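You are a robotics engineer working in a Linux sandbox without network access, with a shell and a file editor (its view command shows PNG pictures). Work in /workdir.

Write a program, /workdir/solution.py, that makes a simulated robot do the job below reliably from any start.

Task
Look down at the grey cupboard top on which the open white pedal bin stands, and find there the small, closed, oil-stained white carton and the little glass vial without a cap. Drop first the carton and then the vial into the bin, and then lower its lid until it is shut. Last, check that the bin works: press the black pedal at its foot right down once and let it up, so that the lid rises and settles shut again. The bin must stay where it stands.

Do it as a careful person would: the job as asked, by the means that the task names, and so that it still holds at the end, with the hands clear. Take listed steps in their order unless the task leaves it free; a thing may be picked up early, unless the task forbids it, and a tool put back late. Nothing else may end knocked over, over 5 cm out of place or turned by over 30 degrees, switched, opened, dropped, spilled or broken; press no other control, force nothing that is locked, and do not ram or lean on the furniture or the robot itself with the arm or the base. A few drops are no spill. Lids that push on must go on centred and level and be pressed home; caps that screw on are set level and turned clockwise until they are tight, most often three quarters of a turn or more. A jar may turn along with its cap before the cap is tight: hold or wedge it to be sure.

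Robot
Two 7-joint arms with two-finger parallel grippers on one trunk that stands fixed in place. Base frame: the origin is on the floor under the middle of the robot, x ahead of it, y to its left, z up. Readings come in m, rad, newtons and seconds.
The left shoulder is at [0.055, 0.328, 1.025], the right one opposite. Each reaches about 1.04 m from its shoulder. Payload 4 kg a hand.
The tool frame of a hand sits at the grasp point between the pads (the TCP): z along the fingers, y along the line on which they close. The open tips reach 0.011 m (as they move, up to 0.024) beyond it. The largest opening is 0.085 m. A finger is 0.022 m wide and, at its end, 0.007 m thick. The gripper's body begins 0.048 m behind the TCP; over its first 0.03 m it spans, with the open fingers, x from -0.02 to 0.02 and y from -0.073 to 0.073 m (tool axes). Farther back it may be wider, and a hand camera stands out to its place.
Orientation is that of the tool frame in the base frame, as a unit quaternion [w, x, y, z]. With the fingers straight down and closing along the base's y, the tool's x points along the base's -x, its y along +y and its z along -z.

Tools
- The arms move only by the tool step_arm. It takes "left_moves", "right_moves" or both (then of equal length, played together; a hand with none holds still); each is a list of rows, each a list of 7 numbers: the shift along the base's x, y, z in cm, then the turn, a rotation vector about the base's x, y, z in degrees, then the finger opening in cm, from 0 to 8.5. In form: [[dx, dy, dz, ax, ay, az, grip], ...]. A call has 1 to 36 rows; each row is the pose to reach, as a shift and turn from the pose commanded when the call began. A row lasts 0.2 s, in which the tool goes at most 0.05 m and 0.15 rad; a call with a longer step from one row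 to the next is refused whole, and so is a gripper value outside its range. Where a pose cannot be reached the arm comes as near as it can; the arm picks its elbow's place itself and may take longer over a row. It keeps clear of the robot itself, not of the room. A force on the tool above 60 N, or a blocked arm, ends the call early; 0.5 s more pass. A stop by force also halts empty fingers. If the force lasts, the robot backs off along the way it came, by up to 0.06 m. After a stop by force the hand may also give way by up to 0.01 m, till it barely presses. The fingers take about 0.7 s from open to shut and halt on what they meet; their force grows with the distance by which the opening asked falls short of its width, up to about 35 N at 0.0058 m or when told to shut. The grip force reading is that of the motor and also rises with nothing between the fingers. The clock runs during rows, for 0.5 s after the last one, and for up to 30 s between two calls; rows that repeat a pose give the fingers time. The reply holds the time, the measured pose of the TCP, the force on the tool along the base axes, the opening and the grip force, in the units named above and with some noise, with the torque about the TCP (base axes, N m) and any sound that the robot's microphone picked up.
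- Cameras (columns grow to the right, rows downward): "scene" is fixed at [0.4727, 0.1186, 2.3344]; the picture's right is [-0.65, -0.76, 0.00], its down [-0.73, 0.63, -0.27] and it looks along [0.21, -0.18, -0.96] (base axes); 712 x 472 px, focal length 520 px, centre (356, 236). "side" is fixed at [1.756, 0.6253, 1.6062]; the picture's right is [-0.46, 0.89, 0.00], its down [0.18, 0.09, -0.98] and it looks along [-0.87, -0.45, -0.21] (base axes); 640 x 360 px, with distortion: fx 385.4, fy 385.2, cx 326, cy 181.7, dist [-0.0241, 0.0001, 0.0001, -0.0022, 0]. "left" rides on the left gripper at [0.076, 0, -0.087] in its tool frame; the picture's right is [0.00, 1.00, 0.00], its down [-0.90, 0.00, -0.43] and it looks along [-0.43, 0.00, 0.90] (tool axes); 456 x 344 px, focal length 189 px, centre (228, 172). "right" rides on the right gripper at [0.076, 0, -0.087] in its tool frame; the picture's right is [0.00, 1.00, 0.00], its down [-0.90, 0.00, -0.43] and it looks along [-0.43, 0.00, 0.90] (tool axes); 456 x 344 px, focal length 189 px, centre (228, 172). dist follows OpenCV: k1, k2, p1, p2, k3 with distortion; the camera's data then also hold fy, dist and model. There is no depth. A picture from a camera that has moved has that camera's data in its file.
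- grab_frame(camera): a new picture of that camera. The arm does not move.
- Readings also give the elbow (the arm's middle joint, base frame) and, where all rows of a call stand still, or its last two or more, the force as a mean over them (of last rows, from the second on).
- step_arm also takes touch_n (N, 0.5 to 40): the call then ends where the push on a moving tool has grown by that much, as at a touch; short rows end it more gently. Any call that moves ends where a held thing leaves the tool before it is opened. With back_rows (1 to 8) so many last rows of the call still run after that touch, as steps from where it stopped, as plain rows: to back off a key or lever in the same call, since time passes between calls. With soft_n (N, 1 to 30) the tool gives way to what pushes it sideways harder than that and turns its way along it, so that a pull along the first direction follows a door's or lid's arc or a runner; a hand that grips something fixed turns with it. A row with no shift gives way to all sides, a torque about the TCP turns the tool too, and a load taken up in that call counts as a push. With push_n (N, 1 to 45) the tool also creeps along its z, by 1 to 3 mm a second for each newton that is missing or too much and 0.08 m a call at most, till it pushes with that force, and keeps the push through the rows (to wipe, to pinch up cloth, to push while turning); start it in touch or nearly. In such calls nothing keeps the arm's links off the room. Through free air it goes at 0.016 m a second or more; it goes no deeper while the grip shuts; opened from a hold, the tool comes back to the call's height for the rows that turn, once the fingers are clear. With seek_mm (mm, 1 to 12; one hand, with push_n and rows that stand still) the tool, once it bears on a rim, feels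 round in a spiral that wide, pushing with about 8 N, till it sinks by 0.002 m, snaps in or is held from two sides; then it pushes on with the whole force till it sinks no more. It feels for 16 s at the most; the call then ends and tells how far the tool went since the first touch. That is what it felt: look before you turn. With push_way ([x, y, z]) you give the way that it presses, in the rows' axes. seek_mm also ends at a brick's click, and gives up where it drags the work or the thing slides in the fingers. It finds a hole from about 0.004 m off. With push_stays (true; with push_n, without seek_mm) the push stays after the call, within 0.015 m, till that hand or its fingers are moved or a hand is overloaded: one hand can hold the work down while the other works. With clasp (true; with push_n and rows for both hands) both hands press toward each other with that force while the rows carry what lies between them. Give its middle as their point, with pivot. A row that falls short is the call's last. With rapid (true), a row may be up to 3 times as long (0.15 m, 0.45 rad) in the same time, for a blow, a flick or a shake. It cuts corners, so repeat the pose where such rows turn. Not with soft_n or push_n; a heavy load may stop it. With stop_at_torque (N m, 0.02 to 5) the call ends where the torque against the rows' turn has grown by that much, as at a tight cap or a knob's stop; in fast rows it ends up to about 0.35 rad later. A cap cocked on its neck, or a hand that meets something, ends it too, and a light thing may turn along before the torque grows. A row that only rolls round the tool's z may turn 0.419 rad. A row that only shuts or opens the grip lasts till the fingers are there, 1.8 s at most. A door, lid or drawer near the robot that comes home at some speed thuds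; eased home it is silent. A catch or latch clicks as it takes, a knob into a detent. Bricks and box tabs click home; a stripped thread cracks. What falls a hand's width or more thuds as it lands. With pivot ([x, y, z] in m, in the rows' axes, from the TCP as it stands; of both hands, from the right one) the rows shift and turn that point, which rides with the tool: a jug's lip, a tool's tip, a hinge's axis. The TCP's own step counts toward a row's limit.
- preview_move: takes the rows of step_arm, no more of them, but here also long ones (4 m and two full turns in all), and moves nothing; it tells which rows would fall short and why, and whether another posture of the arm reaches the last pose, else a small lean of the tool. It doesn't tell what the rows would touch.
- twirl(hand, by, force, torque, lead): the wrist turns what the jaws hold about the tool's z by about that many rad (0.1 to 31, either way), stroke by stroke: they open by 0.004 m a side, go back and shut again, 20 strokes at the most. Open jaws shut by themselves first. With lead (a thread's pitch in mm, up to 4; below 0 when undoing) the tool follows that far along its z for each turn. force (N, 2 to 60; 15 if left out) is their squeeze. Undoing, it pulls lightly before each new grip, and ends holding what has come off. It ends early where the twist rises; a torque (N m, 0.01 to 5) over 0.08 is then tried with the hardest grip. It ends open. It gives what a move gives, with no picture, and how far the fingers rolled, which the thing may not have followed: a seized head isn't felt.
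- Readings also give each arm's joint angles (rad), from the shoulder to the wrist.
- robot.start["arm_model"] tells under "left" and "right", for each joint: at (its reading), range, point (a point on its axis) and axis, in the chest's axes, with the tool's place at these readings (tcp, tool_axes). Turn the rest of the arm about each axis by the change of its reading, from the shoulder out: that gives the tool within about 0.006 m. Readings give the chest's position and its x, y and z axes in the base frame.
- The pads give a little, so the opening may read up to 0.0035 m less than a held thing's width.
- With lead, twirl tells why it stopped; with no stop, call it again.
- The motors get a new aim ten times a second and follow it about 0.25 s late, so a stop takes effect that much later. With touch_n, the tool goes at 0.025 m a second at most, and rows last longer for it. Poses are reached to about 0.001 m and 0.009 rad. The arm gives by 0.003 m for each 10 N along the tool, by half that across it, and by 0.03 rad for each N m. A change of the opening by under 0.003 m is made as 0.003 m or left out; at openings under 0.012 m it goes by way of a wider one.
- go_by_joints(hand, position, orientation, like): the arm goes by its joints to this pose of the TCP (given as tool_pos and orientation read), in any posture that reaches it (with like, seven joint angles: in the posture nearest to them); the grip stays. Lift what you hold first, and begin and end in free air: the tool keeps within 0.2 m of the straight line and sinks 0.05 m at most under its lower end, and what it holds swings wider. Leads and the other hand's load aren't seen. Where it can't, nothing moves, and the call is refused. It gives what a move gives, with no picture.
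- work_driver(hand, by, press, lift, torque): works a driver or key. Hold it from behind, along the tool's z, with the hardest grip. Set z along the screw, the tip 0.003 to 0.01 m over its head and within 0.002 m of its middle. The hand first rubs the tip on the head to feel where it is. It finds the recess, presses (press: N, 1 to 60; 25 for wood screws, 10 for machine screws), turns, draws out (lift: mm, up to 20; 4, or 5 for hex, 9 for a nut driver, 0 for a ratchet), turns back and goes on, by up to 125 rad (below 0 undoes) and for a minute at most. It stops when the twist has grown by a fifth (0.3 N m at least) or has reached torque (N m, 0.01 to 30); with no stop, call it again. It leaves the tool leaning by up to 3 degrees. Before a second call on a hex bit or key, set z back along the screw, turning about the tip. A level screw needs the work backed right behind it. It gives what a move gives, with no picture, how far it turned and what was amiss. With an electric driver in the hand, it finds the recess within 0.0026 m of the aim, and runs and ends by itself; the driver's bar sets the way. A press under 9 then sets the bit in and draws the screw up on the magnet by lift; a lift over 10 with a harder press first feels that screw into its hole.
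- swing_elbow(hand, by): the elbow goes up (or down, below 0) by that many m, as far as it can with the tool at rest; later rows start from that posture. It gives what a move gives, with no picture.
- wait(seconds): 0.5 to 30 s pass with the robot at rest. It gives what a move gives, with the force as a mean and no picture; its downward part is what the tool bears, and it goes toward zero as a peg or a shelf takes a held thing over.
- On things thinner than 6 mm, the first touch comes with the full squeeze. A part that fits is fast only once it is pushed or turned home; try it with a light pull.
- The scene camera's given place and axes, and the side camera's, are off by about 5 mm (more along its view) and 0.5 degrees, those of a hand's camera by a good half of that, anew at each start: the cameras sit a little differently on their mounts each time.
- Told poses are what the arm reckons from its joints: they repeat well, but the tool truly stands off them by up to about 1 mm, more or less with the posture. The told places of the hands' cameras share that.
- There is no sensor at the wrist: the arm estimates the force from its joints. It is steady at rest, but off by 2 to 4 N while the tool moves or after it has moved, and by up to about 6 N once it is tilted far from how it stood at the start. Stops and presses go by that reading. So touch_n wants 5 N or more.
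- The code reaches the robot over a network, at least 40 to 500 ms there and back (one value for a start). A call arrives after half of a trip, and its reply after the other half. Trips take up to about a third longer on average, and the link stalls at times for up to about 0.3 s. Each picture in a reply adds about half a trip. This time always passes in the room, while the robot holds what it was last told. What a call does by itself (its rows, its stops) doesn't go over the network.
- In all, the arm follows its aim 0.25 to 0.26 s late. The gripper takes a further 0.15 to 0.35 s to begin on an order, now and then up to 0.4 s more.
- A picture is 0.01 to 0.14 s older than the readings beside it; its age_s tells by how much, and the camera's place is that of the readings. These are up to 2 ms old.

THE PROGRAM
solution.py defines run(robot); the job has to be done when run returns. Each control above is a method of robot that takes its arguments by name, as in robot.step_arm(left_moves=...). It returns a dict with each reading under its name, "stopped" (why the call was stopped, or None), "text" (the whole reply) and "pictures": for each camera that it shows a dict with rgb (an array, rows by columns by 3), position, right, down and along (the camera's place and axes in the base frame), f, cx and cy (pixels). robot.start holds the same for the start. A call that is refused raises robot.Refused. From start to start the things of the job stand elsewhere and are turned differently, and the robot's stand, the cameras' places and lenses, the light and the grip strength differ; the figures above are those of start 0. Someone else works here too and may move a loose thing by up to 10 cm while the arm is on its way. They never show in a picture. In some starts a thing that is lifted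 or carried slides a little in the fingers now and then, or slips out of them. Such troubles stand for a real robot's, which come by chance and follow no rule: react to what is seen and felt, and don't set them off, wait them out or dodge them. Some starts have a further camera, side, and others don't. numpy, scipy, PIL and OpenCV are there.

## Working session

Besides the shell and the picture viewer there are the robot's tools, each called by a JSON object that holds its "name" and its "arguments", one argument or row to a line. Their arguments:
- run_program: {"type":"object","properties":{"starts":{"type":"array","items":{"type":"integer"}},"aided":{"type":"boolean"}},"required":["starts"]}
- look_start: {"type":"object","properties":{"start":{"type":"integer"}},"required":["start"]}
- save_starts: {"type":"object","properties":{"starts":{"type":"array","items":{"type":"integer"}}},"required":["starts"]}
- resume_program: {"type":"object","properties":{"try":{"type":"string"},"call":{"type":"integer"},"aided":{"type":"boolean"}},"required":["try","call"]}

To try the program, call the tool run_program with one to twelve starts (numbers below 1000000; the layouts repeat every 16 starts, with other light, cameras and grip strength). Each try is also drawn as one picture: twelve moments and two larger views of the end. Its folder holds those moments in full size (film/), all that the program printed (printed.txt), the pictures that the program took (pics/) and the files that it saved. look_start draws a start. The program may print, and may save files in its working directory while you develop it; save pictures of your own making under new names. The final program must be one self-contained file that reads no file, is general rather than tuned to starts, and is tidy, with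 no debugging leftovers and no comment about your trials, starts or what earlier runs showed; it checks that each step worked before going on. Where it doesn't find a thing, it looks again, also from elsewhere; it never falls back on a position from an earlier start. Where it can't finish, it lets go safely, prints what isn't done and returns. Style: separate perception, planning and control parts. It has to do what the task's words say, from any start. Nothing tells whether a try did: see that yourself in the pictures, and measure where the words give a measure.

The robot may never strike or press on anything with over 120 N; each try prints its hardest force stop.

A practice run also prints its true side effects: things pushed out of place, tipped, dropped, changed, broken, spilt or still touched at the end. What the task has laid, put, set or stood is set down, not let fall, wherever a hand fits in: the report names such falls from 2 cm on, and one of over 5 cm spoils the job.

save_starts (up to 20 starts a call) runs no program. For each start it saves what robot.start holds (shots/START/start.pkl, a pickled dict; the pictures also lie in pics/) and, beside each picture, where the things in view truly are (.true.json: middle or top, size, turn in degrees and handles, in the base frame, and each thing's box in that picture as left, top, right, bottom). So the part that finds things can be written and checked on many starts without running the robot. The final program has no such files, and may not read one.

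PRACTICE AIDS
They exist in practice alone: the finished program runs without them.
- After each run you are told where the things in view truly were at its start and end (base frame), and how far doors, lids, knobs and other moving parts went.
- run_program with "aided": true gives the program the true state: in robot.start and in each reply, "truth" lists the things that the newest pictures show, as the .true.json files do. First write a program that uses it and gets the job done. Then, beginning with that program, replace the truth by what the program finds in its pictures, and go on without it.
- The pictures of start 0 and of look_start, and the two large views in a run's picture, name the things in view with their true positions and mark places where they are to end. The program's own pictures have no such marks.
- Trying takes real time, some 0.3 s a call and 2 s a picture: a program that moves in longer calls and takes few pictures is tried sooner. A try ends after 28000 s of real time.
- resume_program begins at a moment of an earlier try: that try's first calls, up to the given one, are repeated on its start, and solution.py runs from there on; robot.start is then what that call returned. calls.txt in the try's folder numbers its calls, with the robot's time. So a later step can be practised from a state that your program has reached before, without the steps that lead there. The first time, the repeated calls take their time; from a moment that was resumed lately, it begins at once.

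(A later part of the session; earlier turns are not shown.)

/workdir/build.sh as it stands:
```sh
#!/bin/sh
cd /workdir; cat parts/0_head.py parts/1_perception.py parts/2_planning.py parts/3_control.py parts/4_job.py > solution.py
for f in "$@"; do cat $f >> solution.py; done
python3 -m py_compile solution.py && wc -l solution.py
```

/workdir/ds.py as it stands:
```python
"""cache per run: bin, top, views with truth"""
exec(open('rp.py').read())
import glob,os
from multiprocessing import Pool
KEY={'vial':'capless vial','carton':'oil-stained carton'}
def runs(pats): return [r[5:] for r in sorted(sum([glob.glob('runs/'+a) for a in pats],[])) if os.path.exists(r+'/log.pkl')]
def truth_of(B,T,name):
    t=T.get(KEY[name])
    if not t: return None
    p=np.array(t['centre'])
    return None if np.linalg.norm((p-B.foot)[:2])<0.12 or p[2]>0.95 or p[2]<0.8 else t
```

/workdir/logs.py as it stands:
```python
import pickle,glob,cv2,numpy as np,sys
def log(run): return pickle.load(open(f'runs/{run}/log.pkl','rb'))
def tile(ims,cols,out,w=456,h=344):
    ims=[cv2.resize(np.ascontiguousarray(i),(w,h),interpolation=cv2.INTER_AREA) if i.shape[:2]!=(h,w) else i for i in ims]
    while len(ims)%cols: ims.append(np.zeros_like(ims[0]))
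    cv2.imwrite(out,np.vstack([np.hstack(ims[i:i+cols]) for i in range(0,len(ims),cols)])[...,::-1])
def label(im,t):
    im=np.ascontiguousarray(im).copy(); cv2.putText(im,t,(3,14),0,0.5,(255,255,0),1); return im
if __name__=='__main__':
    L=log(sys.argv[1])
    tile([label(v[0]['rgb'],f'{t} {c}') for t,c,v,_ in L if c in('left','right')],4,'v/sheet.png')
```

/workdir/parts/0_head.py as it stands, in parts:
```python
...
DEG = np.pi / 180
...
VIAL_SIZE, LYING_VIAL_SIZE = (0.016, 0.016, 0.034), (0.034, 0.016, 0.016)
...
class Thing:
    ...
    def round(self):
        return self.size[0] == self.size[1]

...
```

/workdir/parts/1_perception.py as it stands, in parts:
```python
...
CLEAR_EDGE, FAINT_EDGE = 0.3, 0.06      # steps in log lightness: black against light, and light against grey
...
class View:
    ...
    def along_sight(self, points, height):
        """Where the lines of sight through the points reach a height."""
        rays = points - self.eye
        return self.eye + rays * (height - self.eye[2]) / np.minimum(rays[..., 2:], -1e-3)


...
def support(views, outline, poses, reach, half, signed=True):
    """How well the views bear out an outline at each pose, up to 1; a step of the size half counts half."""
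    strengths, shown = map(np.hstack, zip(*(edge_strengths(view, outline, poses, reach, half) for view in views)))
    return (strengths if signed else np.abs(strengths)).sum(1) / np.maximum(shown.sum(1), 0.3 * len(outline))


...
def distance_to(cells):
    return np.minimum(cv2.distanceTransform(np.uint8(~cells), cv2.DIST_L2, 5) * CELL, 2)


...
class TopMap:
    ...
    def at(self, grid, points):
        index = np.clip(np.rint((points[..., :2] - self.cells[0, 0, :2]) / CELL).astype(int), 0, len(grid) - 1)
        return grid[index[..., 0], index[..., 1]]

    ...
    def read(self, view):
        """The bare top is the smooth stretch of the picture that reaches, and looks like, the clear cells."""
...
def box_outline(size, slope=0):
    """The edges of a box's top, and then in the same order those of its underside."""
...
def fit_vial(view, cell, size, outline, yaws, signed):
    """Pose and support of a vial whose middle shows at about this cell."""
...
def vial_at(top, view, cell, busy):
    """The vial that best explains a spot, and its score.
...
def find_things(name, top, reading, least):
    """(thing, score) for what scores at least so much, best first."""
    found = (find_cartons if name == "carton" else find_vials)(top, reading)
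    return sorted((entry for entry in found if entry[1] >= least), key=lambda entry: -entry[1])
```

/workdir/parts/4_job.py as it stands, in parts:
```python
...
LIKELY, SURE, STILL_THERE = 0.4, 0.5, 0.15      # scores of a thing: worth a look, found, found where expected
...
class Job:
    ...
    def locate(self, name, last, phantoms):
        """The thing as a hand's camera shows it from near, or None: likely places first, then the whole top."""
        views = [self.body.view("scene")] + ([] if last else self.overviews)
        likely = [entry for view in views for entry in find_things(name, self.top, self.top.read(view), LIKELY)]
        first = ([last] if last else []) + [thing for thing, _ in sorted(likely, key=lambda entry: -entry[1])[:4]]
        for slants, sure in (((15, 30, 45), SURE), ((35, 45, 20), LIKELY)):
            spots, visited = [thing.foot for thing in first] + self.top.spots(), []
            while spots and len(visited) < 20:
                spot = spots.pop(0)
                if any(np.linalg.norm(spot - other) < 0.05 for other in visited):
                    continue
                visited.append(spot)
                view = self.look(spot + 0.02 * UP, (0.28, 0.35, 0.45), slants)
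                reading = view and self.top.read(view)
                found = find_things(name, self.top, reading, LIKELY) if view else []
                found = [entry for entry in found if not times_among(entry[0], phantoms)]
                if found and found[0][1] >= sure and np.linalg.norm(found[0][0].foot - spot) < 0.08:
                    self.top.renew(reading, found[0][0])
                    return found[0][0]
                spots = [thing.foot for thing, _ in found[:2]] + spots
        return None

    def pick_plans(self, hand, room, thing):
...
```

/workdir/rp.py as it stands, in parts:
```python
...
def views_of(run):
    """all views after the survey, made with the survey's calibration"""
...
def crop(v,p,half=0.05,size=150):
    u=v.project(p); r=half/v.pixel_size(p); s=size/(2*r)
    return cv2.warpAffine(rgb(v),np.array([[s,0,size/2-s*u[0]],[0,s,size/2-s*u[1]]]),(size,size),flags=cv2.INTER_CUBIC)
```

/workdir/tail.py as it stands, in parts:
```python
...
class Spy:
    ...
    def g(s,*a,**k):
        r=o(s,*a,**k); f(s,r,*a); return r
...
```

{"name": "run_program", "arguments": {
  "starts": [160,161,162,163,164,165,166,167],
  "aided": true
}}

```text
start 160: the program ran to its end; ended at 319 s after 126 calls; force stops 0; side effects: none; picture: runs/028_start160/film.png
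truly, at the start (base frame, m): oil-stained carton middle [0.62, 0.297, 0.88], turned 140.0 degrees; bin top [0.692, -0.02, 0.884], turned -135.0 degrees; capless vial middle [0.65, -0.382, 0.877], turned 141.0 degrees; pedal bin lid middle [0.797, -0.125, 1.334], turned to 94.0 degrees (shut 0.0, open 94.0); pedal middle [0.586, 0.086, 0.899], turned to -0.0 degrees (shut 0.0, open 6.0); carton lid middle [0.62, 0.297, 0.902], turned to -0.0 degrees (shut 0.0, open 165.0)
truly, at the end (base frame, m): oil-stained carton middle [0.62, 0.297, 0.88], turned 140.0 degrees; bin top [0.692, -0.02, 0.884], turned -135.0 degrees; capless vial middle [0.647, -0.031, 0.891], turned -69.0 degrees; pedal bin lid middle [0.797, -0.125, 1.334], turned to 94.0 degrees (shut 0.0, open 94.0); pedal middle [0.586, 0.086, 0.899], turned to -0.0 degrees (shut 0.0, open 6.0); pedal bin middle [0.692, -0.02, 1.032], turned -135.0 degrees
truly, parts that move: pedal bin lid turns from 0 (shut) to 94 (open) degrees: 94 at the start, 94 to 94 on the way, 94 at the end; pedal turns from 0 (shut) to 6 (open) degrees: -0 at the start, -0 to -0 on the way, -0 at the end; carton lid turns from 0 (shut) to 165 (open) degrees: -0 at the start, -0 to -0 on the way, -0 at the end; sample box lid turns from 0 (shut) to 115 (open) degrees: -0 at the start, -0 to -0 on the way, -0 at the end
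bin 0.693 -0.020 0.858 135.6; #28 vial 0.654 -0.384 0 0.70(6); T 0.650 -0.382 0.877 y141 t0 r0.364; #31 v r 1.9 o52 t24 l0; near 0.77 0.82 ; grip 29N; 
DROP r0.14 #48 vial 0.722 -0.181 270 ALT 0.76(3); T 0.718 -0.180 0.867 y-179 t92 r0.162; #51 v r 6.0 o34 t36 l0; near 0.74 0.77 ; grip 29N; 
DROP r0.18 #68 vial 0.756 -0.365 116 ALT 0.72(3); T 0.753 -0.364 0.867 y24 t92 r0.349; #71 v r 4.1 o52 t24 l0; near 0.71 0.74 ; grip 28N; 
DROP r0.18 #107 vial 0.673 -0.222 22 ALT 0.66(9); T 0.668 -0.222 0.867 y-68 t92 r0.203; #110 v r 2.0 o52 t12 l0; near 0.72 0.73 ; grip 29N; OK;

start 161: the program ran to its end; ended at 271 s after 117 calls; force stops 0; side effects: none; picture: runs/028_start161/film.png
truly, at the start (base frame, m): oil-stained carton middle [0.606, -0.112, 0.88], turned 74.0 degrees; capless vial middle [0.619, -0.713, 0.877], turned -113.0 degrees; pedal bin lid middle [0.785, -0.465, 1.334], turned to 94.0 degrees (shut 0.0, open 94.0); pedal middle [0.574, -0.254, 0.899], turned to -0.0 degrees (shut 0.0, open 6.0); pedal bin middle [0.68, -0.36, 1.032], turned -135.0 degrees; carton lid middle [0.606, -0.112, 0.902], turned to -0.0 degrees (shut 0.0, open 165.0)
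truly, at the end (base frame, m): oil-stained carton middle [0.606, -0.112, 0.88], turned 74.0 degrees; bin top [0.68, -0.36, 0.884], turned -135.0 degrees; capless vial middle [0.775, -0.346, 0.891], turned -67.0 degrees; pedal bin lid middle [0.785, -0.465, 1.334], turned to 94.0 degrees (shut 0.0, open 94.0); pedal middle [0.574, -0.254, 0.899], turned to -0.0 degrees (shut 0.0, open 6.0); pedal bin middle [0.68, -0.36, 1.032], turned -135.0 degrees
truly, parts that move: pedal bin lid turns from 0 (shut) to 94 (open) degrees: 94 at the start, 94 to 94 on the way, 94 at the end; pedal turns from 0 (shut) to 6 (open) degrees: -0 at the start, -0 to -0 on the way, -0 at the end; carton lid turns from 0 (shut) to 165 (open) degrees: -0 at the start, -0 to -0 on the way, -0 at the end; sample box lid turns from 0 (shut) to 115 (open) degrees: -0 at the start, -0 to -0 on the way, -0 at the end
bin 0.682 -0.362 0.859 135.1; #30 vial 0.622 -0.714 0 0.70(6); T 0.619 -0.713 0.877 y-113 t0 r0.356; #33 v r 1.4 o52 t24 l0; near 0.79 0.81 ; grip 33N; 
DROP r0.24 #50 vial 0.756 -0.641 264 ALT 0.59(3); T 0.754 -0.640 0.867 y-178 t92 r0.287; #53 v r 3.7 o52 t36 l0; near 0.57 0.59 ; grip 33N; 
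DROP r0.16 #70 vial 0.649 -0.520 261 ALT 0.75(3); T 0.648 -0.521 0.867 y173 t92 r0.162; #73 v r 5.0 o34 t24 l0; near 0.70 0.64 ; grip 32N; 
DROP up0.04 #88 vial 0.652 -0.512 60 ALT 0.75(2); T 0.650 -0.514 0.867 y157 t92 r0.155; #91 v r 3.0 o52 t36 l0; GONE 0.64 0.39 ; #98 vial 0.651 -0.512 60 ALT 0.80(2); T 0.650 -0.514 0.867 y157 t92 r0.155; #101 v r 2.9 o52 t36 l0; near 0.64 0.62 ; grip 33N; OK;

start 162: the program ran to its end; ended at 303 s after 122 calls; force stops 0; side effects: none; picture: runs/028_start162/film.png
truly, at the start (base frame, m): oil-stained carton middle [0.585, 0.474, 0.88], turned 59.0 degrees; bin top [0.635, 0.08, 0.884], turned -135.0 degrees; capless vial middle [0.595, -0.211, 0.877], turned -83.0 degrees; pedal bin lid middle [0.74, -0.025, 1.334], turned to 94.0 degrees (shut 0.0, open 94.0); pedal middle [0.529, 0.186, 0.899], turned to -0.0 degrees (shut 0.0, open 6.0); carton lid middle [0.585, 0.474, 0.902], turned to -0.0 degrees (shut 0.0, open 165.0); pedal bin middle [0.635, 0.08, 1.032], turned -135.0 degrees
truly, at the end (base frame, m): oil-stained carton middle [0.585, 0.474, 0.88], turned 59.0 degrees; bin top [0.635, 0.08, 0.884], turned -135.0 degrees; capless vial middle [0.717, -0.204, 0.867], turned 89.0 degrees; pedal bin lid middle [0.74, -0.025, 1.334], turned to 94.0 degrees (shut 0.0, open 94.0); pedal middle [0.529, 0.186, 0.899], turned to -0.0 degrees (shut 0.0, open 6.0); pedal bin middle [0.635, 0.08, 1.032], turned -135.0 degrees; spray bottle trigger middle [0.52, -0.828, 1.045], turned to -0.0 degrees (shut 0.0, open 20.0)
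truly, parts that move: pedal bin lid turns from 0 (shut) to 94 (open) degrees: 94 at the start, 94 to 94 on the way, 94 at the end; pedal turns from 0 (shut) to 6 (open) degrees: -0 at the start, -0 to -0 on the way, -0 at the end; carton lid turns from 0 (shut) to 165 (open) degrees: -0 at the start, -0 to -0 on the way, -0 at the end; spray bottle trigger turns from 0 (shut) to 20 (open) degrees: -0 at the start, -0 to -0 on the way, -0 at the end; sample box lid turns from 0 (shut) to 115 (open) degrees: -0 at the start, -0 to -0 on the way, -0 at the end
bin 0.636 0.079 0.861 134.4; #30 vial 0.598 -0.210 0 0.72(6); T 0.595 -0.211 0.877 y-83 t0 r0.293; #33 v r 2.0 o52 t12 l0; near 0.78 0.49 ; grip 22N; 
DROP r0.26 #117 vial None 0.21(17); T 0.717 -0.204 0.867 y89 t92 r0.294; unseen; TROUBLE the vial was not found;

start 163: the program ran to its end; ended at 273 s after 104 calls; force stops 0; side effects: none; picture: runs/028_start163/film.png
truly, at the start (base frame, m): oil-stained carton middle [0.609, 0.379, 0.88], turned 143.0 degrees; bin top [0.68, -0.076, 0.884], turned -135.0 degrees; capless vial middle [0.664, -0.311, 0.877], turned -65.0 degrees; pedal bin lid middle [0.785, -0.181, 1.334], turned to 94.0 degrees (shut 0.0, open 94.0); pedal middle [0.574, 0.03, 0.899], turned to -0.0 degrees (shut 0.0, open 6.0); carton lid middle [0.609, 0.379, 0.902], turned to -0.0 degrees (shut 0.0, open 165.0); pedal bin middle [0.68, -0.076, 1.032], turned -135.0 degrees
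truly, at the end (base frame, m): oil-stained carton middle [0.609, 0.379, 0.88], turned 143.0 degrees; bin top [0.68, -0.076, 0.884], turned -135.0 degrees; capless vial middle [0.654, -0.031, 0.891], turned 112.0 degrees; pedal bin lid middle [0.785, -0.181, 1.334], turned to 94.0 degrees (shut 0.0, open 94.0); pedal middle [0.574, 0.03, 0.899], turned to -0.0 degrees (shut 0.0, open 6.0); pedal bin middle [0.68, -0.076, 1.032], turned -135.0 degrees
truly, parts that move: pedal bin lid turns from 0 (shut) to 94 (open) degrees: 94 at the start, 94 to 94 on the way, 94 at the end; pedal turns from 0 (shut) to 6 (open) degrees: -0 at the start, -0 to -0 on the way, -0 at the end; carton lid turns from 0 (shut) to 165 (open) degrees: -0 at the start, -0 to -0 on the way, -0 at the end; sample box lid turns from 0 (shut) to 115 (open) degrees: -0 at the start, -0 to -0 on the way, -0 at the end
bin 0.682 -0.075 0.859 134.5; #29 vial 0.666 -0.311 0 0.77(6); T 0.664 -0.311 0.877 y-65 t0 r0.237; #32 v r 2.1 o52 t12 l0; near 0.79 0.65 ; grip 39N; 
DROP r0.17 #47 vial 0.687 -0.264 309 ALT 0.81(2); T 0.685 -0.263 0.867 y39 t92 r0.188; #50 v r 3.7 o52 t24 l0; near 0.79 0.82 ; grip 39N; 
DROP r0.15 #67 vial 0.562 -0.247 23 ALT 0.77(3); T 0.559 -0.247 0.867 y-51 t92 r0.212; #70 v r 1.4 o52 t12 l0; near 0.81 0.82 ; grip 39N; 
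DROP up0.28 #85 vial 0.534 -0.262 25 ALT 0.80(2); T 0.531 -0.262 0.867 y116 t92 r0.241; #88 v r 1.3 o52 t12 l0; near 0.80 0.83 ; grip 38N; unseen; OK;

start 164: the program ran to its end; ended at 283 s after 126 calls; force stops 0; side effects: none; picture: runs/028_start164/film.png
truly, at the start (base frame, m): oil-stained carton middle [0.626, 0.443, 0.88], turned 84.0 degrees; bin top [0.68, -0.014, 0.884], turned -135.0 degrees; capless vial middle [0.643, -0.25, 0.877], turned 169.0 degrees; pedal bin lid middle [0.785, -0.119, 1.334], turned to 94.0 degrees (shut 0.0, open 94.0); pedal middle [0.574, 0.092, 0.899], turned to -0.0 degrees (shut 0.0, open 6.0); carton lid middle [0.626, 0.443, 0.902], turned to -0.0 degrees (shut 0.0, open 165.0)
truly, at the end (base frame, m): oil-stained carton middle [0.626, 0.443, 0.88], turned 84.0 degrees; bin top [0.68, -0.014, 0.884], turned -135.0 degrees; capless vial middle [0.694, 0.004, 0.891], turned -82.0 degrees; pedal bin lid middle [0.785, -0.119, 1.334], turned to 94.0 degrees (shut 0.0, open 94.0); pedal middle [0.574, 0.092, 0.899], turned to -0.0 degrees (shut 0.0, open 6.0); pedal bin middle [0.68, -0.014, 1.032], turned -135.0 degrees
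truly, parts that move: pedal bin lid turns from 0 (shut) to 94 (open) degrees: 94 at the start, 94 to 94 on the way, 94 at the end; pedal turns from 0 (shut) to 6 (open) degrees: -0 at the start, -0 to -0 on the way, -0 at the end; carton lid turns from 0 (shut) to 165 (open) degrees: -0 at the start, -0 to -0 on the way, -0 at the end; spray bottle trigger turns from 0 (shut) to 20 (open) degrees: -0 at the start, -0 to -0 on the way, -0 at the end; sample box lid turns from 0 (shut) to 115 (open) degrees: -0 at the start, -0 to -0 on the way, -0 at the end
bin 0.682 -0.016 0.861 134.4; #28 vial 0.644 -0.249 0 0.70(6); T 0.643 -0.250 0.877 y169 t0 r0.238; #31 v r 1.7 o52 t12 l0; near 0.71 0.66 ; grip 20N; 
DROP r0.20 #67 vial 0.762 -0.281 213 ALT 0.51(8); T 0.760 -0.281 0.867 y-71 t92 r0.277; #70 v r 2.4 o52 t24 l0; near 0.53 0.59 ; grip 21N; 
DROP r0.21 #87 vial 0.720 -0.176 208 ALT 0.75(3); T 0.718 -0.176 0.867 y-66 t92 r0.164; #90 v r 5.6 o34 t36 l0; near 0.82 0.81 ; grip 21N; 
DROP r0.15 #107 vial 0.682 -0.257 162 ALT 0.76(3); T 0.681 -0.256 0.867 y-124 t92 r0.240; #110 v r 2.2 o52 t24 l0; near 0.80 0.81 ; grip 20N; OK;

start 165: the program ran to its end; ended at 290 s after 119 calls; force stops 0; side effects: none; picture: runs/028_start165/film.png
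truly, at the start (base frame, m): oil-stained carton middle [0.557, 0.076, 0.88], turned 53.0 degrees; capless vial middle [0.636, -0.513, 0.877], turned -129.0 degrees; pedal bin lid middle [0.812, -0.253, 1.334], turned to 94.0 degrees (shut 0.0, open 94.0); pedal middle [0.52, -0.191, 0.899], turned to -0.0 degrees (shut 0.0, open 6.0); pedal bin middle [0.667, -0.222, 1.032], turned -102.0 degrees; carton lid middle [0.557, 0.076, 0.902], turned to -0.0 degrees (shut 0.0, open 165.0)
truly, at the end (base frame, m): oil-stained carton middle [0.557, 0.076, 0.88], turned 53.0 degrees; bin top [0.667, -0.222, 0.884], turned -102.0 degrees; capless vial middle [0.654, -0.262, 0.891], turned 161.0 degrees; pedal bin lid middle [0.812, -0.253, 1.334], turned to 94.0 degrees (shut 0.0, open 94.0); pedal middle [0.52, -0.191, 0.899], turned to -0.0 degrees (shut 0.0, open 6.0); pedal bin middle [0.667, -0.222, 1.032], turned -102.0 degrees
truly, parts that move: pedal bin lid turns from 0 (shut) to 94 (open) degrees: 94 at the start, 94 to 94 on the way, 94 at the end; pedal turns from 0 (shut) to 6 (open) degrees: -0 at the start, -0 to -0 on the way, -0 at the end; carton lid turns from 0 (shut) to 165 (open) degrees: -0 at the start, -0 to -0 on the way, -0 at the end; sample box lid turns from 0 (shut) to 115 (open) degrees: -0 at the start, -0 to -0 on the way, -0 at the end
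bin 0.667 -0.223 0.860 167.6; #30 vial 0.635 -0.514 0 0.72(6); T 0.636 -0.513 0.877 y-129 t0 r0.292; #33 v r 0.7 o52 t0 l0; near 0.78 0.82 ; grip 40N; 
DROP r0.21 #50 vial 0.734 -0.398 158 ALT 0.68(3); T 0.733 -0.396 0.867 y66 t92 r0.185; #53 v r 6.0 o52 t36 l0; near 0.65 0.70 ; grip 39N; 
DROP r0.16 #70 vial 0.636 -0.466 15 ALT 0.73(3); T 0.633 -0.465 0.867 y116 t92 r0.245; #73 v r 0.6 o52 t12 l0; near 0.76 0.75 ; grip 40N; 
DROP r0.15 #90 vial 0.648 -0.361 348 ALT 0.67(3); T 0.646 -0.360 0.867 y59 t92 r0.139; #93 v r 3.4 o52 t36 l0; GONE 0.67 0.65 ; #100 vial 0.649 -0.361 345 ALT 0.65(2); T 0.646 -0.360 0.867 y59 t92 r0.139; #103 v r 3.8 o52 t36 l0; near 0.68 0.64 ; grip 40N; OK;

start 166: the program ran to its end; ended at 274 s after 106 calls; force stops 0; side effects: none; picture: runs/028_start166/film.png
truly, at the start (base frame, m): oil-stained carton middle [0.615, 0.203, 0.88], turned -148.0 degrees; bin top [0.68, -0.096, 0.884], turned -135.0 degrees; capless vial middle [0.595, -0.368, 0.877], turned 170.0 degrees; pedal bin lid middle [0.785, -0.201, 1.334], turned to 94.0 degrees (shut 0.0, open 94.0); pedal middle [0.574, 0.01, 0.899], turned to -0.0 degrees (shut 0.0, open 6.0); carton lid middle [0.615, 0.203, 0.902], turned to -0.0 degrees (shut 0.0, open 165.0); pedal bin middle [0.68, -0.096, 1.032], turned -135.0 degrees
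truly, at the end (base frame, m): oil-stained carton middle [0.615, 0.203, 0.88], turned -148.0 degrees; bin top [0.68, -0.096, 0.884], turned -135.0 degrees; capless vial middle [0.699, -0.063, 0.891], turned -20.0 degrees; pedal bin lid middle [0.785, -0.201, 1.334], turned to 94.0 degrees (shut 0.0, open 94.0); pedal middle [0.574, 0.01, 0.899], turned to -0.0 degrees (shut 0.0, open 6.0); pedal bin middle [0.68, -0.096, 1.032], turned -135.0 degrees
truly, parts that move: pedal bin lid turns from 0 (shut) to 94 (open) degrees: 94 at the start, 94 to 94 on the way, 94 at the end; pedal turns from 0 (shut) to 6 (open) degrees: -0 at the start, -0 to -0 on the way, -0 at the end; carton lid turns from 0 (shut) to 165 (open) degrees: -0 at the start, -0 to -0 on the way, -0 at the end; spray bottle trigger turns from 0 (shut) to 20 (open) degrees: -0 at the start, -0 to -0 on the way, -0 at the end; sample box lid turns from 0 (shut) to 115 (open) degrees: -0 at the start, -0 to -0 on the way, -0 at the end
bin 0.680 -0.097 0.860 133.8; #29 vial 0.594 -0.369 0 0.68(6); T 0.595 -0.368 0.877 y170 t0 r0.284; #32 v r 1.4 o52 t12 l0; near 0.74 0.53 ; grip 24N; 
DROP r0.15 #49 vial 0.585 -0.248 13 ALT 0.69(3); T 0.584 -0.248 0.867 y-65 t92 r0.179; #52 v r 1.5 o52 t36 l0; near 0.70 0.73 ; grip 24N; 
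DROP up0.15 #67 vial 0.580 -0.257 17 ALT 0.74(2); T 0.579 -0.258 0.867 y97 t92 r0.190; #70 v r 1.2 o52 t24 l0; near 0.74 0.75 ; grip 24N; 
DROP r0.14 #87 vial 0.495 -0.288 159 ALT 0.70(3); T 0.495 -0.286 0.867 y66 t92 r0.264; #90 v r 1.1 o52 t0 l0; near 0.75 0.75 ; grip 24N; OK;

start 167: the program ran to its end; ended at 424 s after 151 calls; force stops 0; side effects: capless vial on the floor; picture: runs/028_start167/film.png
truly, at the start (base frame, m): oil-stained carton middle [0.628, 0.34, 0.88], turned -120.0 degrees; bin top [0.654, 0.08, 0.884], turned -135.0 degrees; capless vial middle [0.636, -0.135, 0.877], turned 71.0 degrees; pedal bin lid middle [0.759, -0.025, 1.334], turned to 94.0 degrees (shut 0.0, open 94.0); pedal middle [0.548, 0.186, 0.899], turned to -0.0 degrees (shut 0.0, open 6.0); carton lid middle [0.628, 0.34, 0.902], turned to -0.0 degrees (shut 0.0, open 165.0); pedal bin middle [0.654, 0.08, 1.032], turned -135.0 degrees
truly, at the end (base frame, m): oil-stained carton middle [0.628, 0.34, 0.88], turned -120.0 degrees; bin top [0.654, 0.08, 0.884], turned -135.0 degrees; capless vial middle [0.413, -0.145, 0.007], turned 93.0 degrees; pedal bin lid middle [0.759, -0.025, 1.334], turned to 94.0 degrees (shut 0.0, open 94.0); pedal middle [0.548, 0.186, 0.899], turned to -0.0 degrees (shut 0.0, open 6.0); pedal bin middle [0.654, 0.08, 1.032], turned -135.0 degrees; spray bottle trigger middle [0.52, -0.828, 1.045], turned to -0.0 degrees (shut 0.0, open 20.0); carton lid middle [0.628, 0.34, 0.902], turned to -0.0 degrees (shut 0.0, open 165.0)
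truly, parts that move: pedal bin lid turns from 0 (shut) to 94 (open) degrees: 94 at the start, 94 to 94 on the way, 94 at the end; pedal turns from 0 (shut) to 6 (open) degrees: -0 at the start, -0 to -0 on the way, -0 at the end; carton lid turns from 0 (shut) to 165 (open) degrees: -0 at the start, -0 to -0 on the way, -0 at the end; spray bottle trigger turns from 0 (shut) to 20 (open) degrees: -0 at the start, -0 to -0 on the way, -0 at the end; right supply cupboard door turns from 0 (shut) to 105 (open) degrees: 0 at the start, 0 to 0 on the way, 0 at the end; sample box lid turns from 0 (shut) to 115 (open) degrees: -0 at the start, -0 to -0 on the way, -0 at the end; front dust flap turns from 0 (shut) to 150 (open) degrees: -0 at the start, -0 to -0 on the way, -0 at the end
bin 0.655 0.079 0.859 135.0; #28 vial 0.639 -0.135 0 0.64(6); T 0.636 -0.135 0.877 y71 t0 r0.215; #31 v r 2.2 o52 t12 l0; near 0.85 0.77 ; grip 38N; 
DROP up0.23 #46 vial 0.598 -0.136 203 ALT 0.79(2); T 0.597 -0.136 0.867 y114 t92 r0.222; #49 v r 1.2 o52 t12 l0; near 0.79 0.71 ; grip 38N; 
DROP r0.18 #64 vial 0.583 -0.113 42 ALT 0.82(2); T 0.579 -0.114 0.867 y131 t92 r0.207; #67 v r 1.5 o52 t24 l0; near 0.80 0.82 ; grip 38N; 
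DROP r0.21 #148 vial None 0.21(19); T 0.413 -0.145 0.007 y93 t92 r0.329; unseen; TROUBLE the vial was not found;
```

```bash
cd /workdir; ls runs/028_start162 runs/028_start162/pics | head -70; cat t22.py; cat lib.py | head -80; cat replay.py rp.py
```

```text
runs/028_start162:
calls.txt
film
film.png
log.pkl
pics
printed.txt
solution.py

runs/028_start162/pics:
000_left.json
000_left.png
000_right.json
000_right.png
000_scene.json
000_scene.png
000_side.json
000_side.png
001_left.json
001_left.png
002_right.json
002_right.png
003_scene.json
003_scene.png
004_side.json
004_side.png
010_left.json
010_left.png
014_left.json
014_left.png
018_left.json
018_left.png
019_right.json
019_right.png
026_right.json
026_right.png
029_right.json
029_right.png
031_scene.json
031_scene.png
032_side.json
032_side.png
033_scene.json
033_scene.png
037_right.json
037_right.png
040_scene.json
040_scene.png
041_side.json
041_side.png
042_right.json
042_right.png
044_right.json
044_right.png
057_scene.json
057_scene.png
061_right.json
061_right.png
063_right.json
063_right.png
066_right.json
066_right.png
074_left.json
074_left.png
078_left.json
078_left.png
084_right.json
084_right.png
090_left.json
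090_left.png
exec(open('ds.py').read())
import time
name=sys.argv[1]
def one(r):
    B,top,V,sv=views_of(r); out=[]; seen=[]
    for i,c,v,T,now in sv[-8:]+V:
        if c=='side' or (c=='scene' and i<sv[-2][0]): continue
        t=truth_of(B,T,name); p=np.array(t['centre']) if t else np.zeros(3)
        if any(np.linalg.norm(v.eye-e)<0.01 and np.linalg.norm(p-q)<0.01 for e,q in seen): continue
        if name=='vial' and c in HANDS and i>sv[-1][0] and truth_of(B,T,'carton'): continue
        seen.append((v.eye,p)); rd=top.read(v); t0=time.time(); F=find_things(name,top,rd,0.05); dt=time.time()-t0
        vis=t is not None and top.at(rd.seen,v.along_sight(p,B.foot[2]))
        h=0.05 if name=='vial' else 0.13
        out.append(dict(tag=r[9:]+'#%d'%i,t=t,vis=vis,dist=np.linalg.norm(p-v.eye),dt=dt,im=crop(v,p,h,120) if vis else None,F=[(g,s,np.linalg.norm((g.foot-p)[:2]),np.linalg.norm(g.foot-v.eye),crop(v,g.middle,h,120)) for g,s in F]))
    return out
with Pool(2) as P: W=sum(P.map(one,runs(sys.argv[2:]),1),[])
print('time',np.percentile([w['dt'] for w in W],[50,90,100]).round(1))
R=0.03 if name=='vial' else 0.02; far=0.04 if name=='vial' else 0.11; sheet=[]
for w in W:
    w['b']=next((f for f in w['F'] if f[2]<R),None); w['ly']=bool(w['t']) and 45<w['t'].get('tilt',0)<135
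for kind,sel in (('near',lambda d:d<0.42),('far',lambda d:0.42<=d<0.8),('scene',lambda d:d>=0.8)):
    fp=sorted([(f[1],w['tag'],f[4]) for w in W for f in w['F'] if f[2]>far and sel(f[3])],key=lambda x:-x[0]); o=''
    if kind!='scene': sheet+=[label(x[2],'%s %d'%(x[1],x[0]*100)) for x in fp[:12]]
    for ly in (False,True):
        w=[x for x in W if x['vis'] and sel(x['dist']) and x['ly']==ly]; g=[x['b'] for x in w if x['b']]
        if g: o+=' | %s %d/%d %s wrong %d e%s'%('UL'[ly],len(g),len(w),np.percentile([f[1] for f in g],[0,10,25,50]).round(2),sum((f[0].size==VIAL_SIZE)==ly for f in g) if name=='vial' else 0,(1000*np.percentile([f[2] for f in g],[50,90,100])).round(0))
    print(kind,'FP',np.array([x[0] for x in fp])[[0,1,2,5,10]].round(2),o)
T=sorted([w for w in W if w['vis'] and w['dist']<0.42],key=lambda w:w['b'][1] if w['b'] else 0)
tile(sheet+[label(w['im'],'%s %d'%(w['tag'],100*(w['b'][1] if w['b'] else 0))) for w in T[:24]],12,'v/a.png',120,120)
import numpy as np, cv2, time, pickle
from scipy.spatial.transform import Rotation as Rot
UP=np.array([0,0,1.])
def unit(v): v=np.asarray(v,float); return v/np.linalg.norm(v)
def rotm(v): return cv2.Rodrigues(np.asarray(v,float))[0]
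def rotv(R): return Rot.from_matrix(R).as_rotvec()
def q2R(q): return Rot.from_quat([q[1],q[2],q[3],q[0]]).as_matrix()
def R2q(R): x,y,z,w=Rot.from_matrix(R).as_quat(); return [float(w),float(x),float(y),float(z)]
def frame(z,y):
    z=unit(z); y=unit(np.asarray(y,float)-np.dot(y,z)*z); return np.column_stack([np.cross(y,z),y,z])
def azim(a): return np.array([np.cos(a),np.sin(a),0.])
def tilted(az,tilt,roll=0):
    z=np.sin(tilt)*azim(az)-np.cos(tilt)*UP
    return frame(z,azim(az+np.pi/2))@rotm([0,0,roll])
class Kin:
    def __init__(s,start,hand):
        m=start['arm_model'][hand]; c=np.array(start['chest position'])
        s.q0=np.array(m['at']); s.lo,s.hi=np.array(m['range']).T
        s.pts=np.array(m['point'])+c; s.ax=np.array([unit(a) for a in m['axis']])
        s.tcp=np.array(m['tcp'])+c; T=np.array(m['tool_axes']); s.R0=frame(T[2],T[1])
    def fk(s,q):
        R=np.eye(3);t=np.zeros(3);P=[];A=[]
        for i in range(7):
            P.append(R@s.pts[i]+t);A.append(R@s.ax[i])
            Ri=rotm(s.ax[i]*(q[i]-s.q0[i])); t=t+R@(s.pts[i]-Ri@s.pts[i]); R=R@Ri
        return R@s.tcp+t,R@s.R0,np.array(P),np.array(A)
    def ik(s,p,R,q,n=60):
        q=np.array(q,float)
        for _ in range(n):
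            pp,RR,P,A=s.fk(q); e=np.r_[p-pp,0.3*rotv(R@RR.T)]
            if np.linalg.norm(e)<3e-4: return q,True
            J=np.vstack([np.cross(A,pp-P).T,0.3*A.T])
            dq=J.T@np.linalg.solve(J@J.T+1e-4*np.eye(6),e)
            dq*=min(1,0.3/np.abs(dq).max()); q=np.clip(q+dq,s.lo+.03,s.hi-.03)
        return q,False
class Bot:
    def __init__(s,robot):
        s.r=robot; s.last=robot.start
        st=robot.start if 'arm_model' in robot.start else pickle.load(open('/workdir/shots/0/start.pkl','rb'))
        s.kin={h:Kin(st,h) for h in('left','right')}
        s.cmd={h:s.pose(h) for h in('left','right')}; s.grip={h:min(8.5,s.last[h+'_width']*100) for h in s.cmd}
    def pose(s,h): return np.array(s.last[h+'_tool_pos']),q2R(s.last[h+'_orientation'])
    def q(s,h): return np.array(s.last[h+'_joint angles'])
    def rows(s,h,way,grip=None,step=0.04,turn=0.13,hold=0):
        p0,R0=s.cmd[h]; p,R=p0,R0; g=s.grip[h] if grip is None else grip; out=[]
        for p1,R1 in way:
            w=rotv(R1@R.T); n=max(1,int(np.ceil(max(np.linalg.norm(p1-p)/step,np.linalg.norm(w)/turn))))
            for k in range(1,n+1):
                out.append([*((p+(p1-p)*k/n-p0)*100),*np.degrees(rotv(rotm(w*k/n)@R@R0.T)),g])
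            p,R=np.array(p1),R1
        out+= [out[-1]]*hold
        return [[float(x) for x in r] for r in out]
    def move(s,h,way,grip=None,step=0.04,turn=0.13,hold=0,**kw):
        rows=s.rows(h,way,grip,step,turn,hold)
        s.last=s.r.step_arm(**{h+'_moves':rows},**kw)
        if grip is not None: s.grip[h]=grip
        s.cmd[h]=s.pose(h) if s.last['stopped'] else (np.array(way[-1][0]),way[-1][1])
        return s.last
    def joints(s,h,p,R,like=None):
        kw={} if like is None else {'like':[float(x) for x in like]}
        s.last=s.r.go_by_joints(hand=h,position=[float(x) for x in p],orientation=R2q(R),**kw); s.cmd[h]=(np.array(p),R); return s.last
import pickle,glob,cv2,os,numpy as np
class End(Exception): pass
def load_log(run):
    start,log=pickle.load(open(f'/workdir/runs/{run}/log.pkl','rb'))
    pics=[p for p in sorted(glob.glob(f'/workdir/runs/{run}/pics/*.png')) if not os.path.basename(p).startswith('000')]
    i=0
    for n,k,x in log:
        if n=='grab_frame':
            assert pics[i].endswith(k['camera']+'.png'),(pics[i],k)
            x['pictures'][k['camera']]['rgb']=cv2.imread(pics[i])[...,::-1].copy(); i+=1
    return start,log
class Replay:
    offline=1
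    class Refused(Exception): pass
    def __init__(s,run,until=10**6): s.start,s.calls=load_log(run); s.i=0; s.until=until
    def __getattr__(s,n):
        def f(**k):
            if s.i>=min(len(s.calls),s.until): raise End('end')
            m,kk,x=s.calls[s.i]; s.i+=1
            if m!=n: raise End(f'diverged at {s.i}: {n} for {m}')
            if x is None: raise s.Refused()
            return x
        return f
"""replay a run offline with the current parts; collects (call index, camera, view, truth) and the job"""
import sys,io,contextlib,pickle
from replay import *
from logs import tile,label
for f in ('0_head','1_perception','2_planning','3_control','4_job'): exec(compile(open(f'parts/{f}.py').read(),f,'exec'))
np.set_printoptions(precision=3,suppress=True,linewidth=200)
def rgb(v): return np.clip(np.exp(v.colour)-25,0,255).astype(np.uint8)
def views_of(run):
    """all views after the survey, made with the survey's calibration"""
    R=Replay(run); job=Job(R)
    import os
    c=f'runs/{run}/cache.pkl'
    if os.path.exists(c): job.bin,job.body.camera_offsets,n=pickle.load(open(c,'rb'))
    else:
        job.survey(); n=R.i; pickle.dump((job.bin,job.body.camera_offsets,n),open(c,'wb'))
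    b=job.body; b.state=R.start; out=[]; T={t['name']:t for t in R.start.get('truth',[])}
    aided=bool(T)
    if not aided:
        from tr import truth
        T=truth(int(run.split('start')[1])%16)
    for i,(m,k,x) in enumerate(R.calls):
        if x is None: continue
        if not aided and m=='step_arm':
            g=(k.get('left_moves') or k.get('right_moves'))[0][6]
            if g<4.0: T={a:b for a,b in T.items() if a!=('oil-stained carton' if g>0 else 'capless vial')}
        now={t['name']:t for t in x.get('truth',[])}; T={**T,**now}
        if m=='grab_frame':
            R.i=i; out.append((i+1,k['camera'],b.view(k['camera']),T,now))
        else: b.state=x
    sv=[o for o in out if o[0]<=n]
    hands=[o[2] for o in sv[4 if len(b.fixed_cameras)==2 else 3:] if o[1] in HANDS]
    top=TopMap(job.bin,[[o[2] for o in sv if o[1]=='scene'][-1]]+hands[1:3]+hands[4:6])
    return job.bin,top,[o for o in out if o[0]>n],sv
def crop(v,p,half=0.05,size=150):
    u=v.project(p); r=half/v.pixel_size(p); s=size/(2*r)
    return cv2.warpAffine(rgb(v),np.array([[s,0,size/2-s*u[0]],[0,s,size/2-s*u[1]]]),(size,size),flags=cv2.INTER_CUBIC)
```

View /workdir/runs/028_start162/film.png

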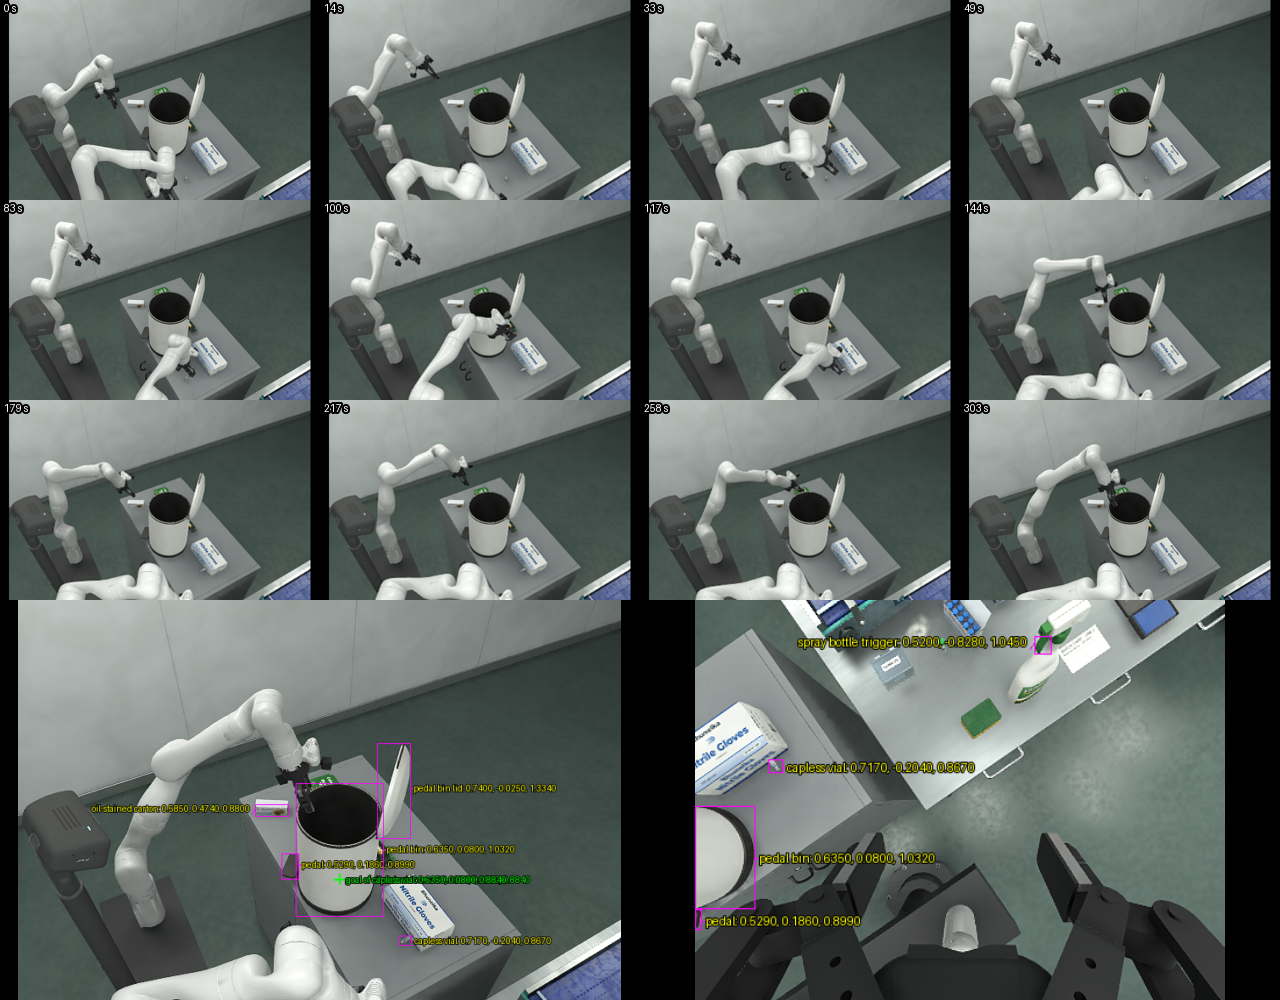

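```bash
cd /workdir; cat > t30.py <<'E'
exec(open('rp.py').read())
B,top,V,sv=views_of('028_start162'); p=np.array([0.717,-0.204,0.867]); ims=[]
for i,c,v,T,now in V:
    if i<48 or c=='side': continue
    rd=top.read(v)
    if not top.at(rd.seen,p): continue
    F=find_things('vial',top,rd,0.02)
    print(i,c,'%.2f'%np.linalg.norm(v.eye-p),[(g.foot[:2].round(3),g.round,round(s,2)) for g,s in F[:3]], 'toclut',top.at(top.to_clutter,p),'bare',top.at(distance_to(rd.bare),p))
    for size in (1,):
        vial,score=vial_at(top,v,v.along_sight(p,B.foot[2]),np.ones_like(top.beyond)); 
        ends = [np.split(box_outline((length, width, 0.009)), 2)[0] + np.diag([along, 0, 0]) for along, length, width in ((-0.0125, 0.008, 0.014), (0.015, 0.004, 0.011))]
        pose,_=fit_vial(v, v.along_sight(p,B.foot[2]), LYING_VIAL_SIZE, np.vstack(ends), np.arange(0, 360, 15) * DEG, True)
        print('   ',pose,[support([v], end, pose[None], 0.002, FAINT_EDGE)[0].round(2) for end in ends])
    ims.append(label(crop(v,p,0.07,240),'%d %s'%(i,c)))
tile(ims,5,'v/a.png',240,240)
E
python3 t30.py
```

```text
48 right 0.34 [(array([ 0.714, -0.207]), True, np.float64(0.6)), (array([ 0.51 , -0.018]), True, np.float64(0.29)), (array([ 0.509, -0.1  ]), True, np.float64(0.1))] toclut 0.003 bare 0.015590699
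    [ 0.734 -0.199  0.861  0.686] [np.float64(0.57), np.float64(0.62)]
50 right 0.29 [(array([ 0.719, -0.205]), False, np.float64(0.39)), (array([ 0.499, -0.186]), True, np.float64(0.2)), (array([ 0.916, -0.353]), True, np.float64(0.13))] toclut 0.003 bare 0.014990699
    [ 0.719 -0.205  0.861  3.178] [np.float64(0.67), np.float64(0.72)]
66 right 0.31 [(array([ 1.039, -0.324]), True, np.float64(0.24))] toclut 0.003 bare 0.019190699
    [ 0.711 -0.193  0.861  4.135] [np.float64(0.54), np.float64(0.76)]
77 left 0.36 [(array([ 0.505, -0.318]), True, np.float64(0.27)), (array([ 0.507, -0.345]), True, np.float64(0.14))] toclut 0.003 bare 0.014990699
    [ 0.723 -0.207  0.861  3.196] [np.float64(0.58), np.float64(0.49)]
99 right 0.25 [(array([ 1.024, -0.349]), True, np.float64(0.1))] toclut 0.003 bare 0.021
    [ 0.71  -0.217  0.861  4.143] [np.float64(0.73), np.float64(0.0)]
```

View /workdir/v/a.png

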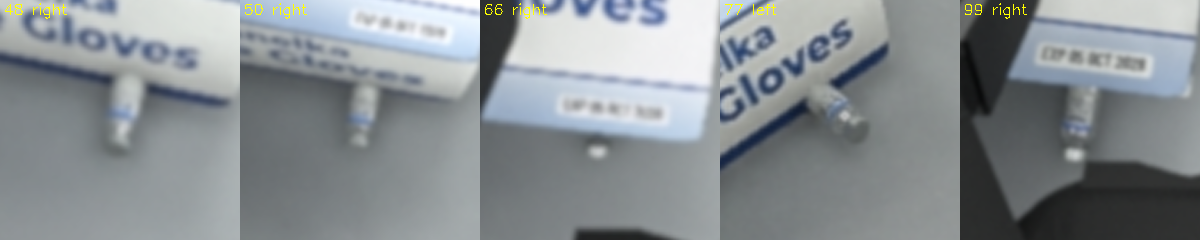

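```bash
cd /workdir; python3 - <<'E'
p='parts/4_job.py'; s=open(p).read()
s=s.replace("""                spots = [thing.foot for thing, _ in found[:2]] + spots
""","""                spots = [thing.foot for thing, _ in found[:2]] + spots
                first = [thing for thing, score in found if score >= SURE] + first
""")
open(p,'w').write(s)
E
./build.sh tail.py drop2.py
```

```text
1674 solution.py
```

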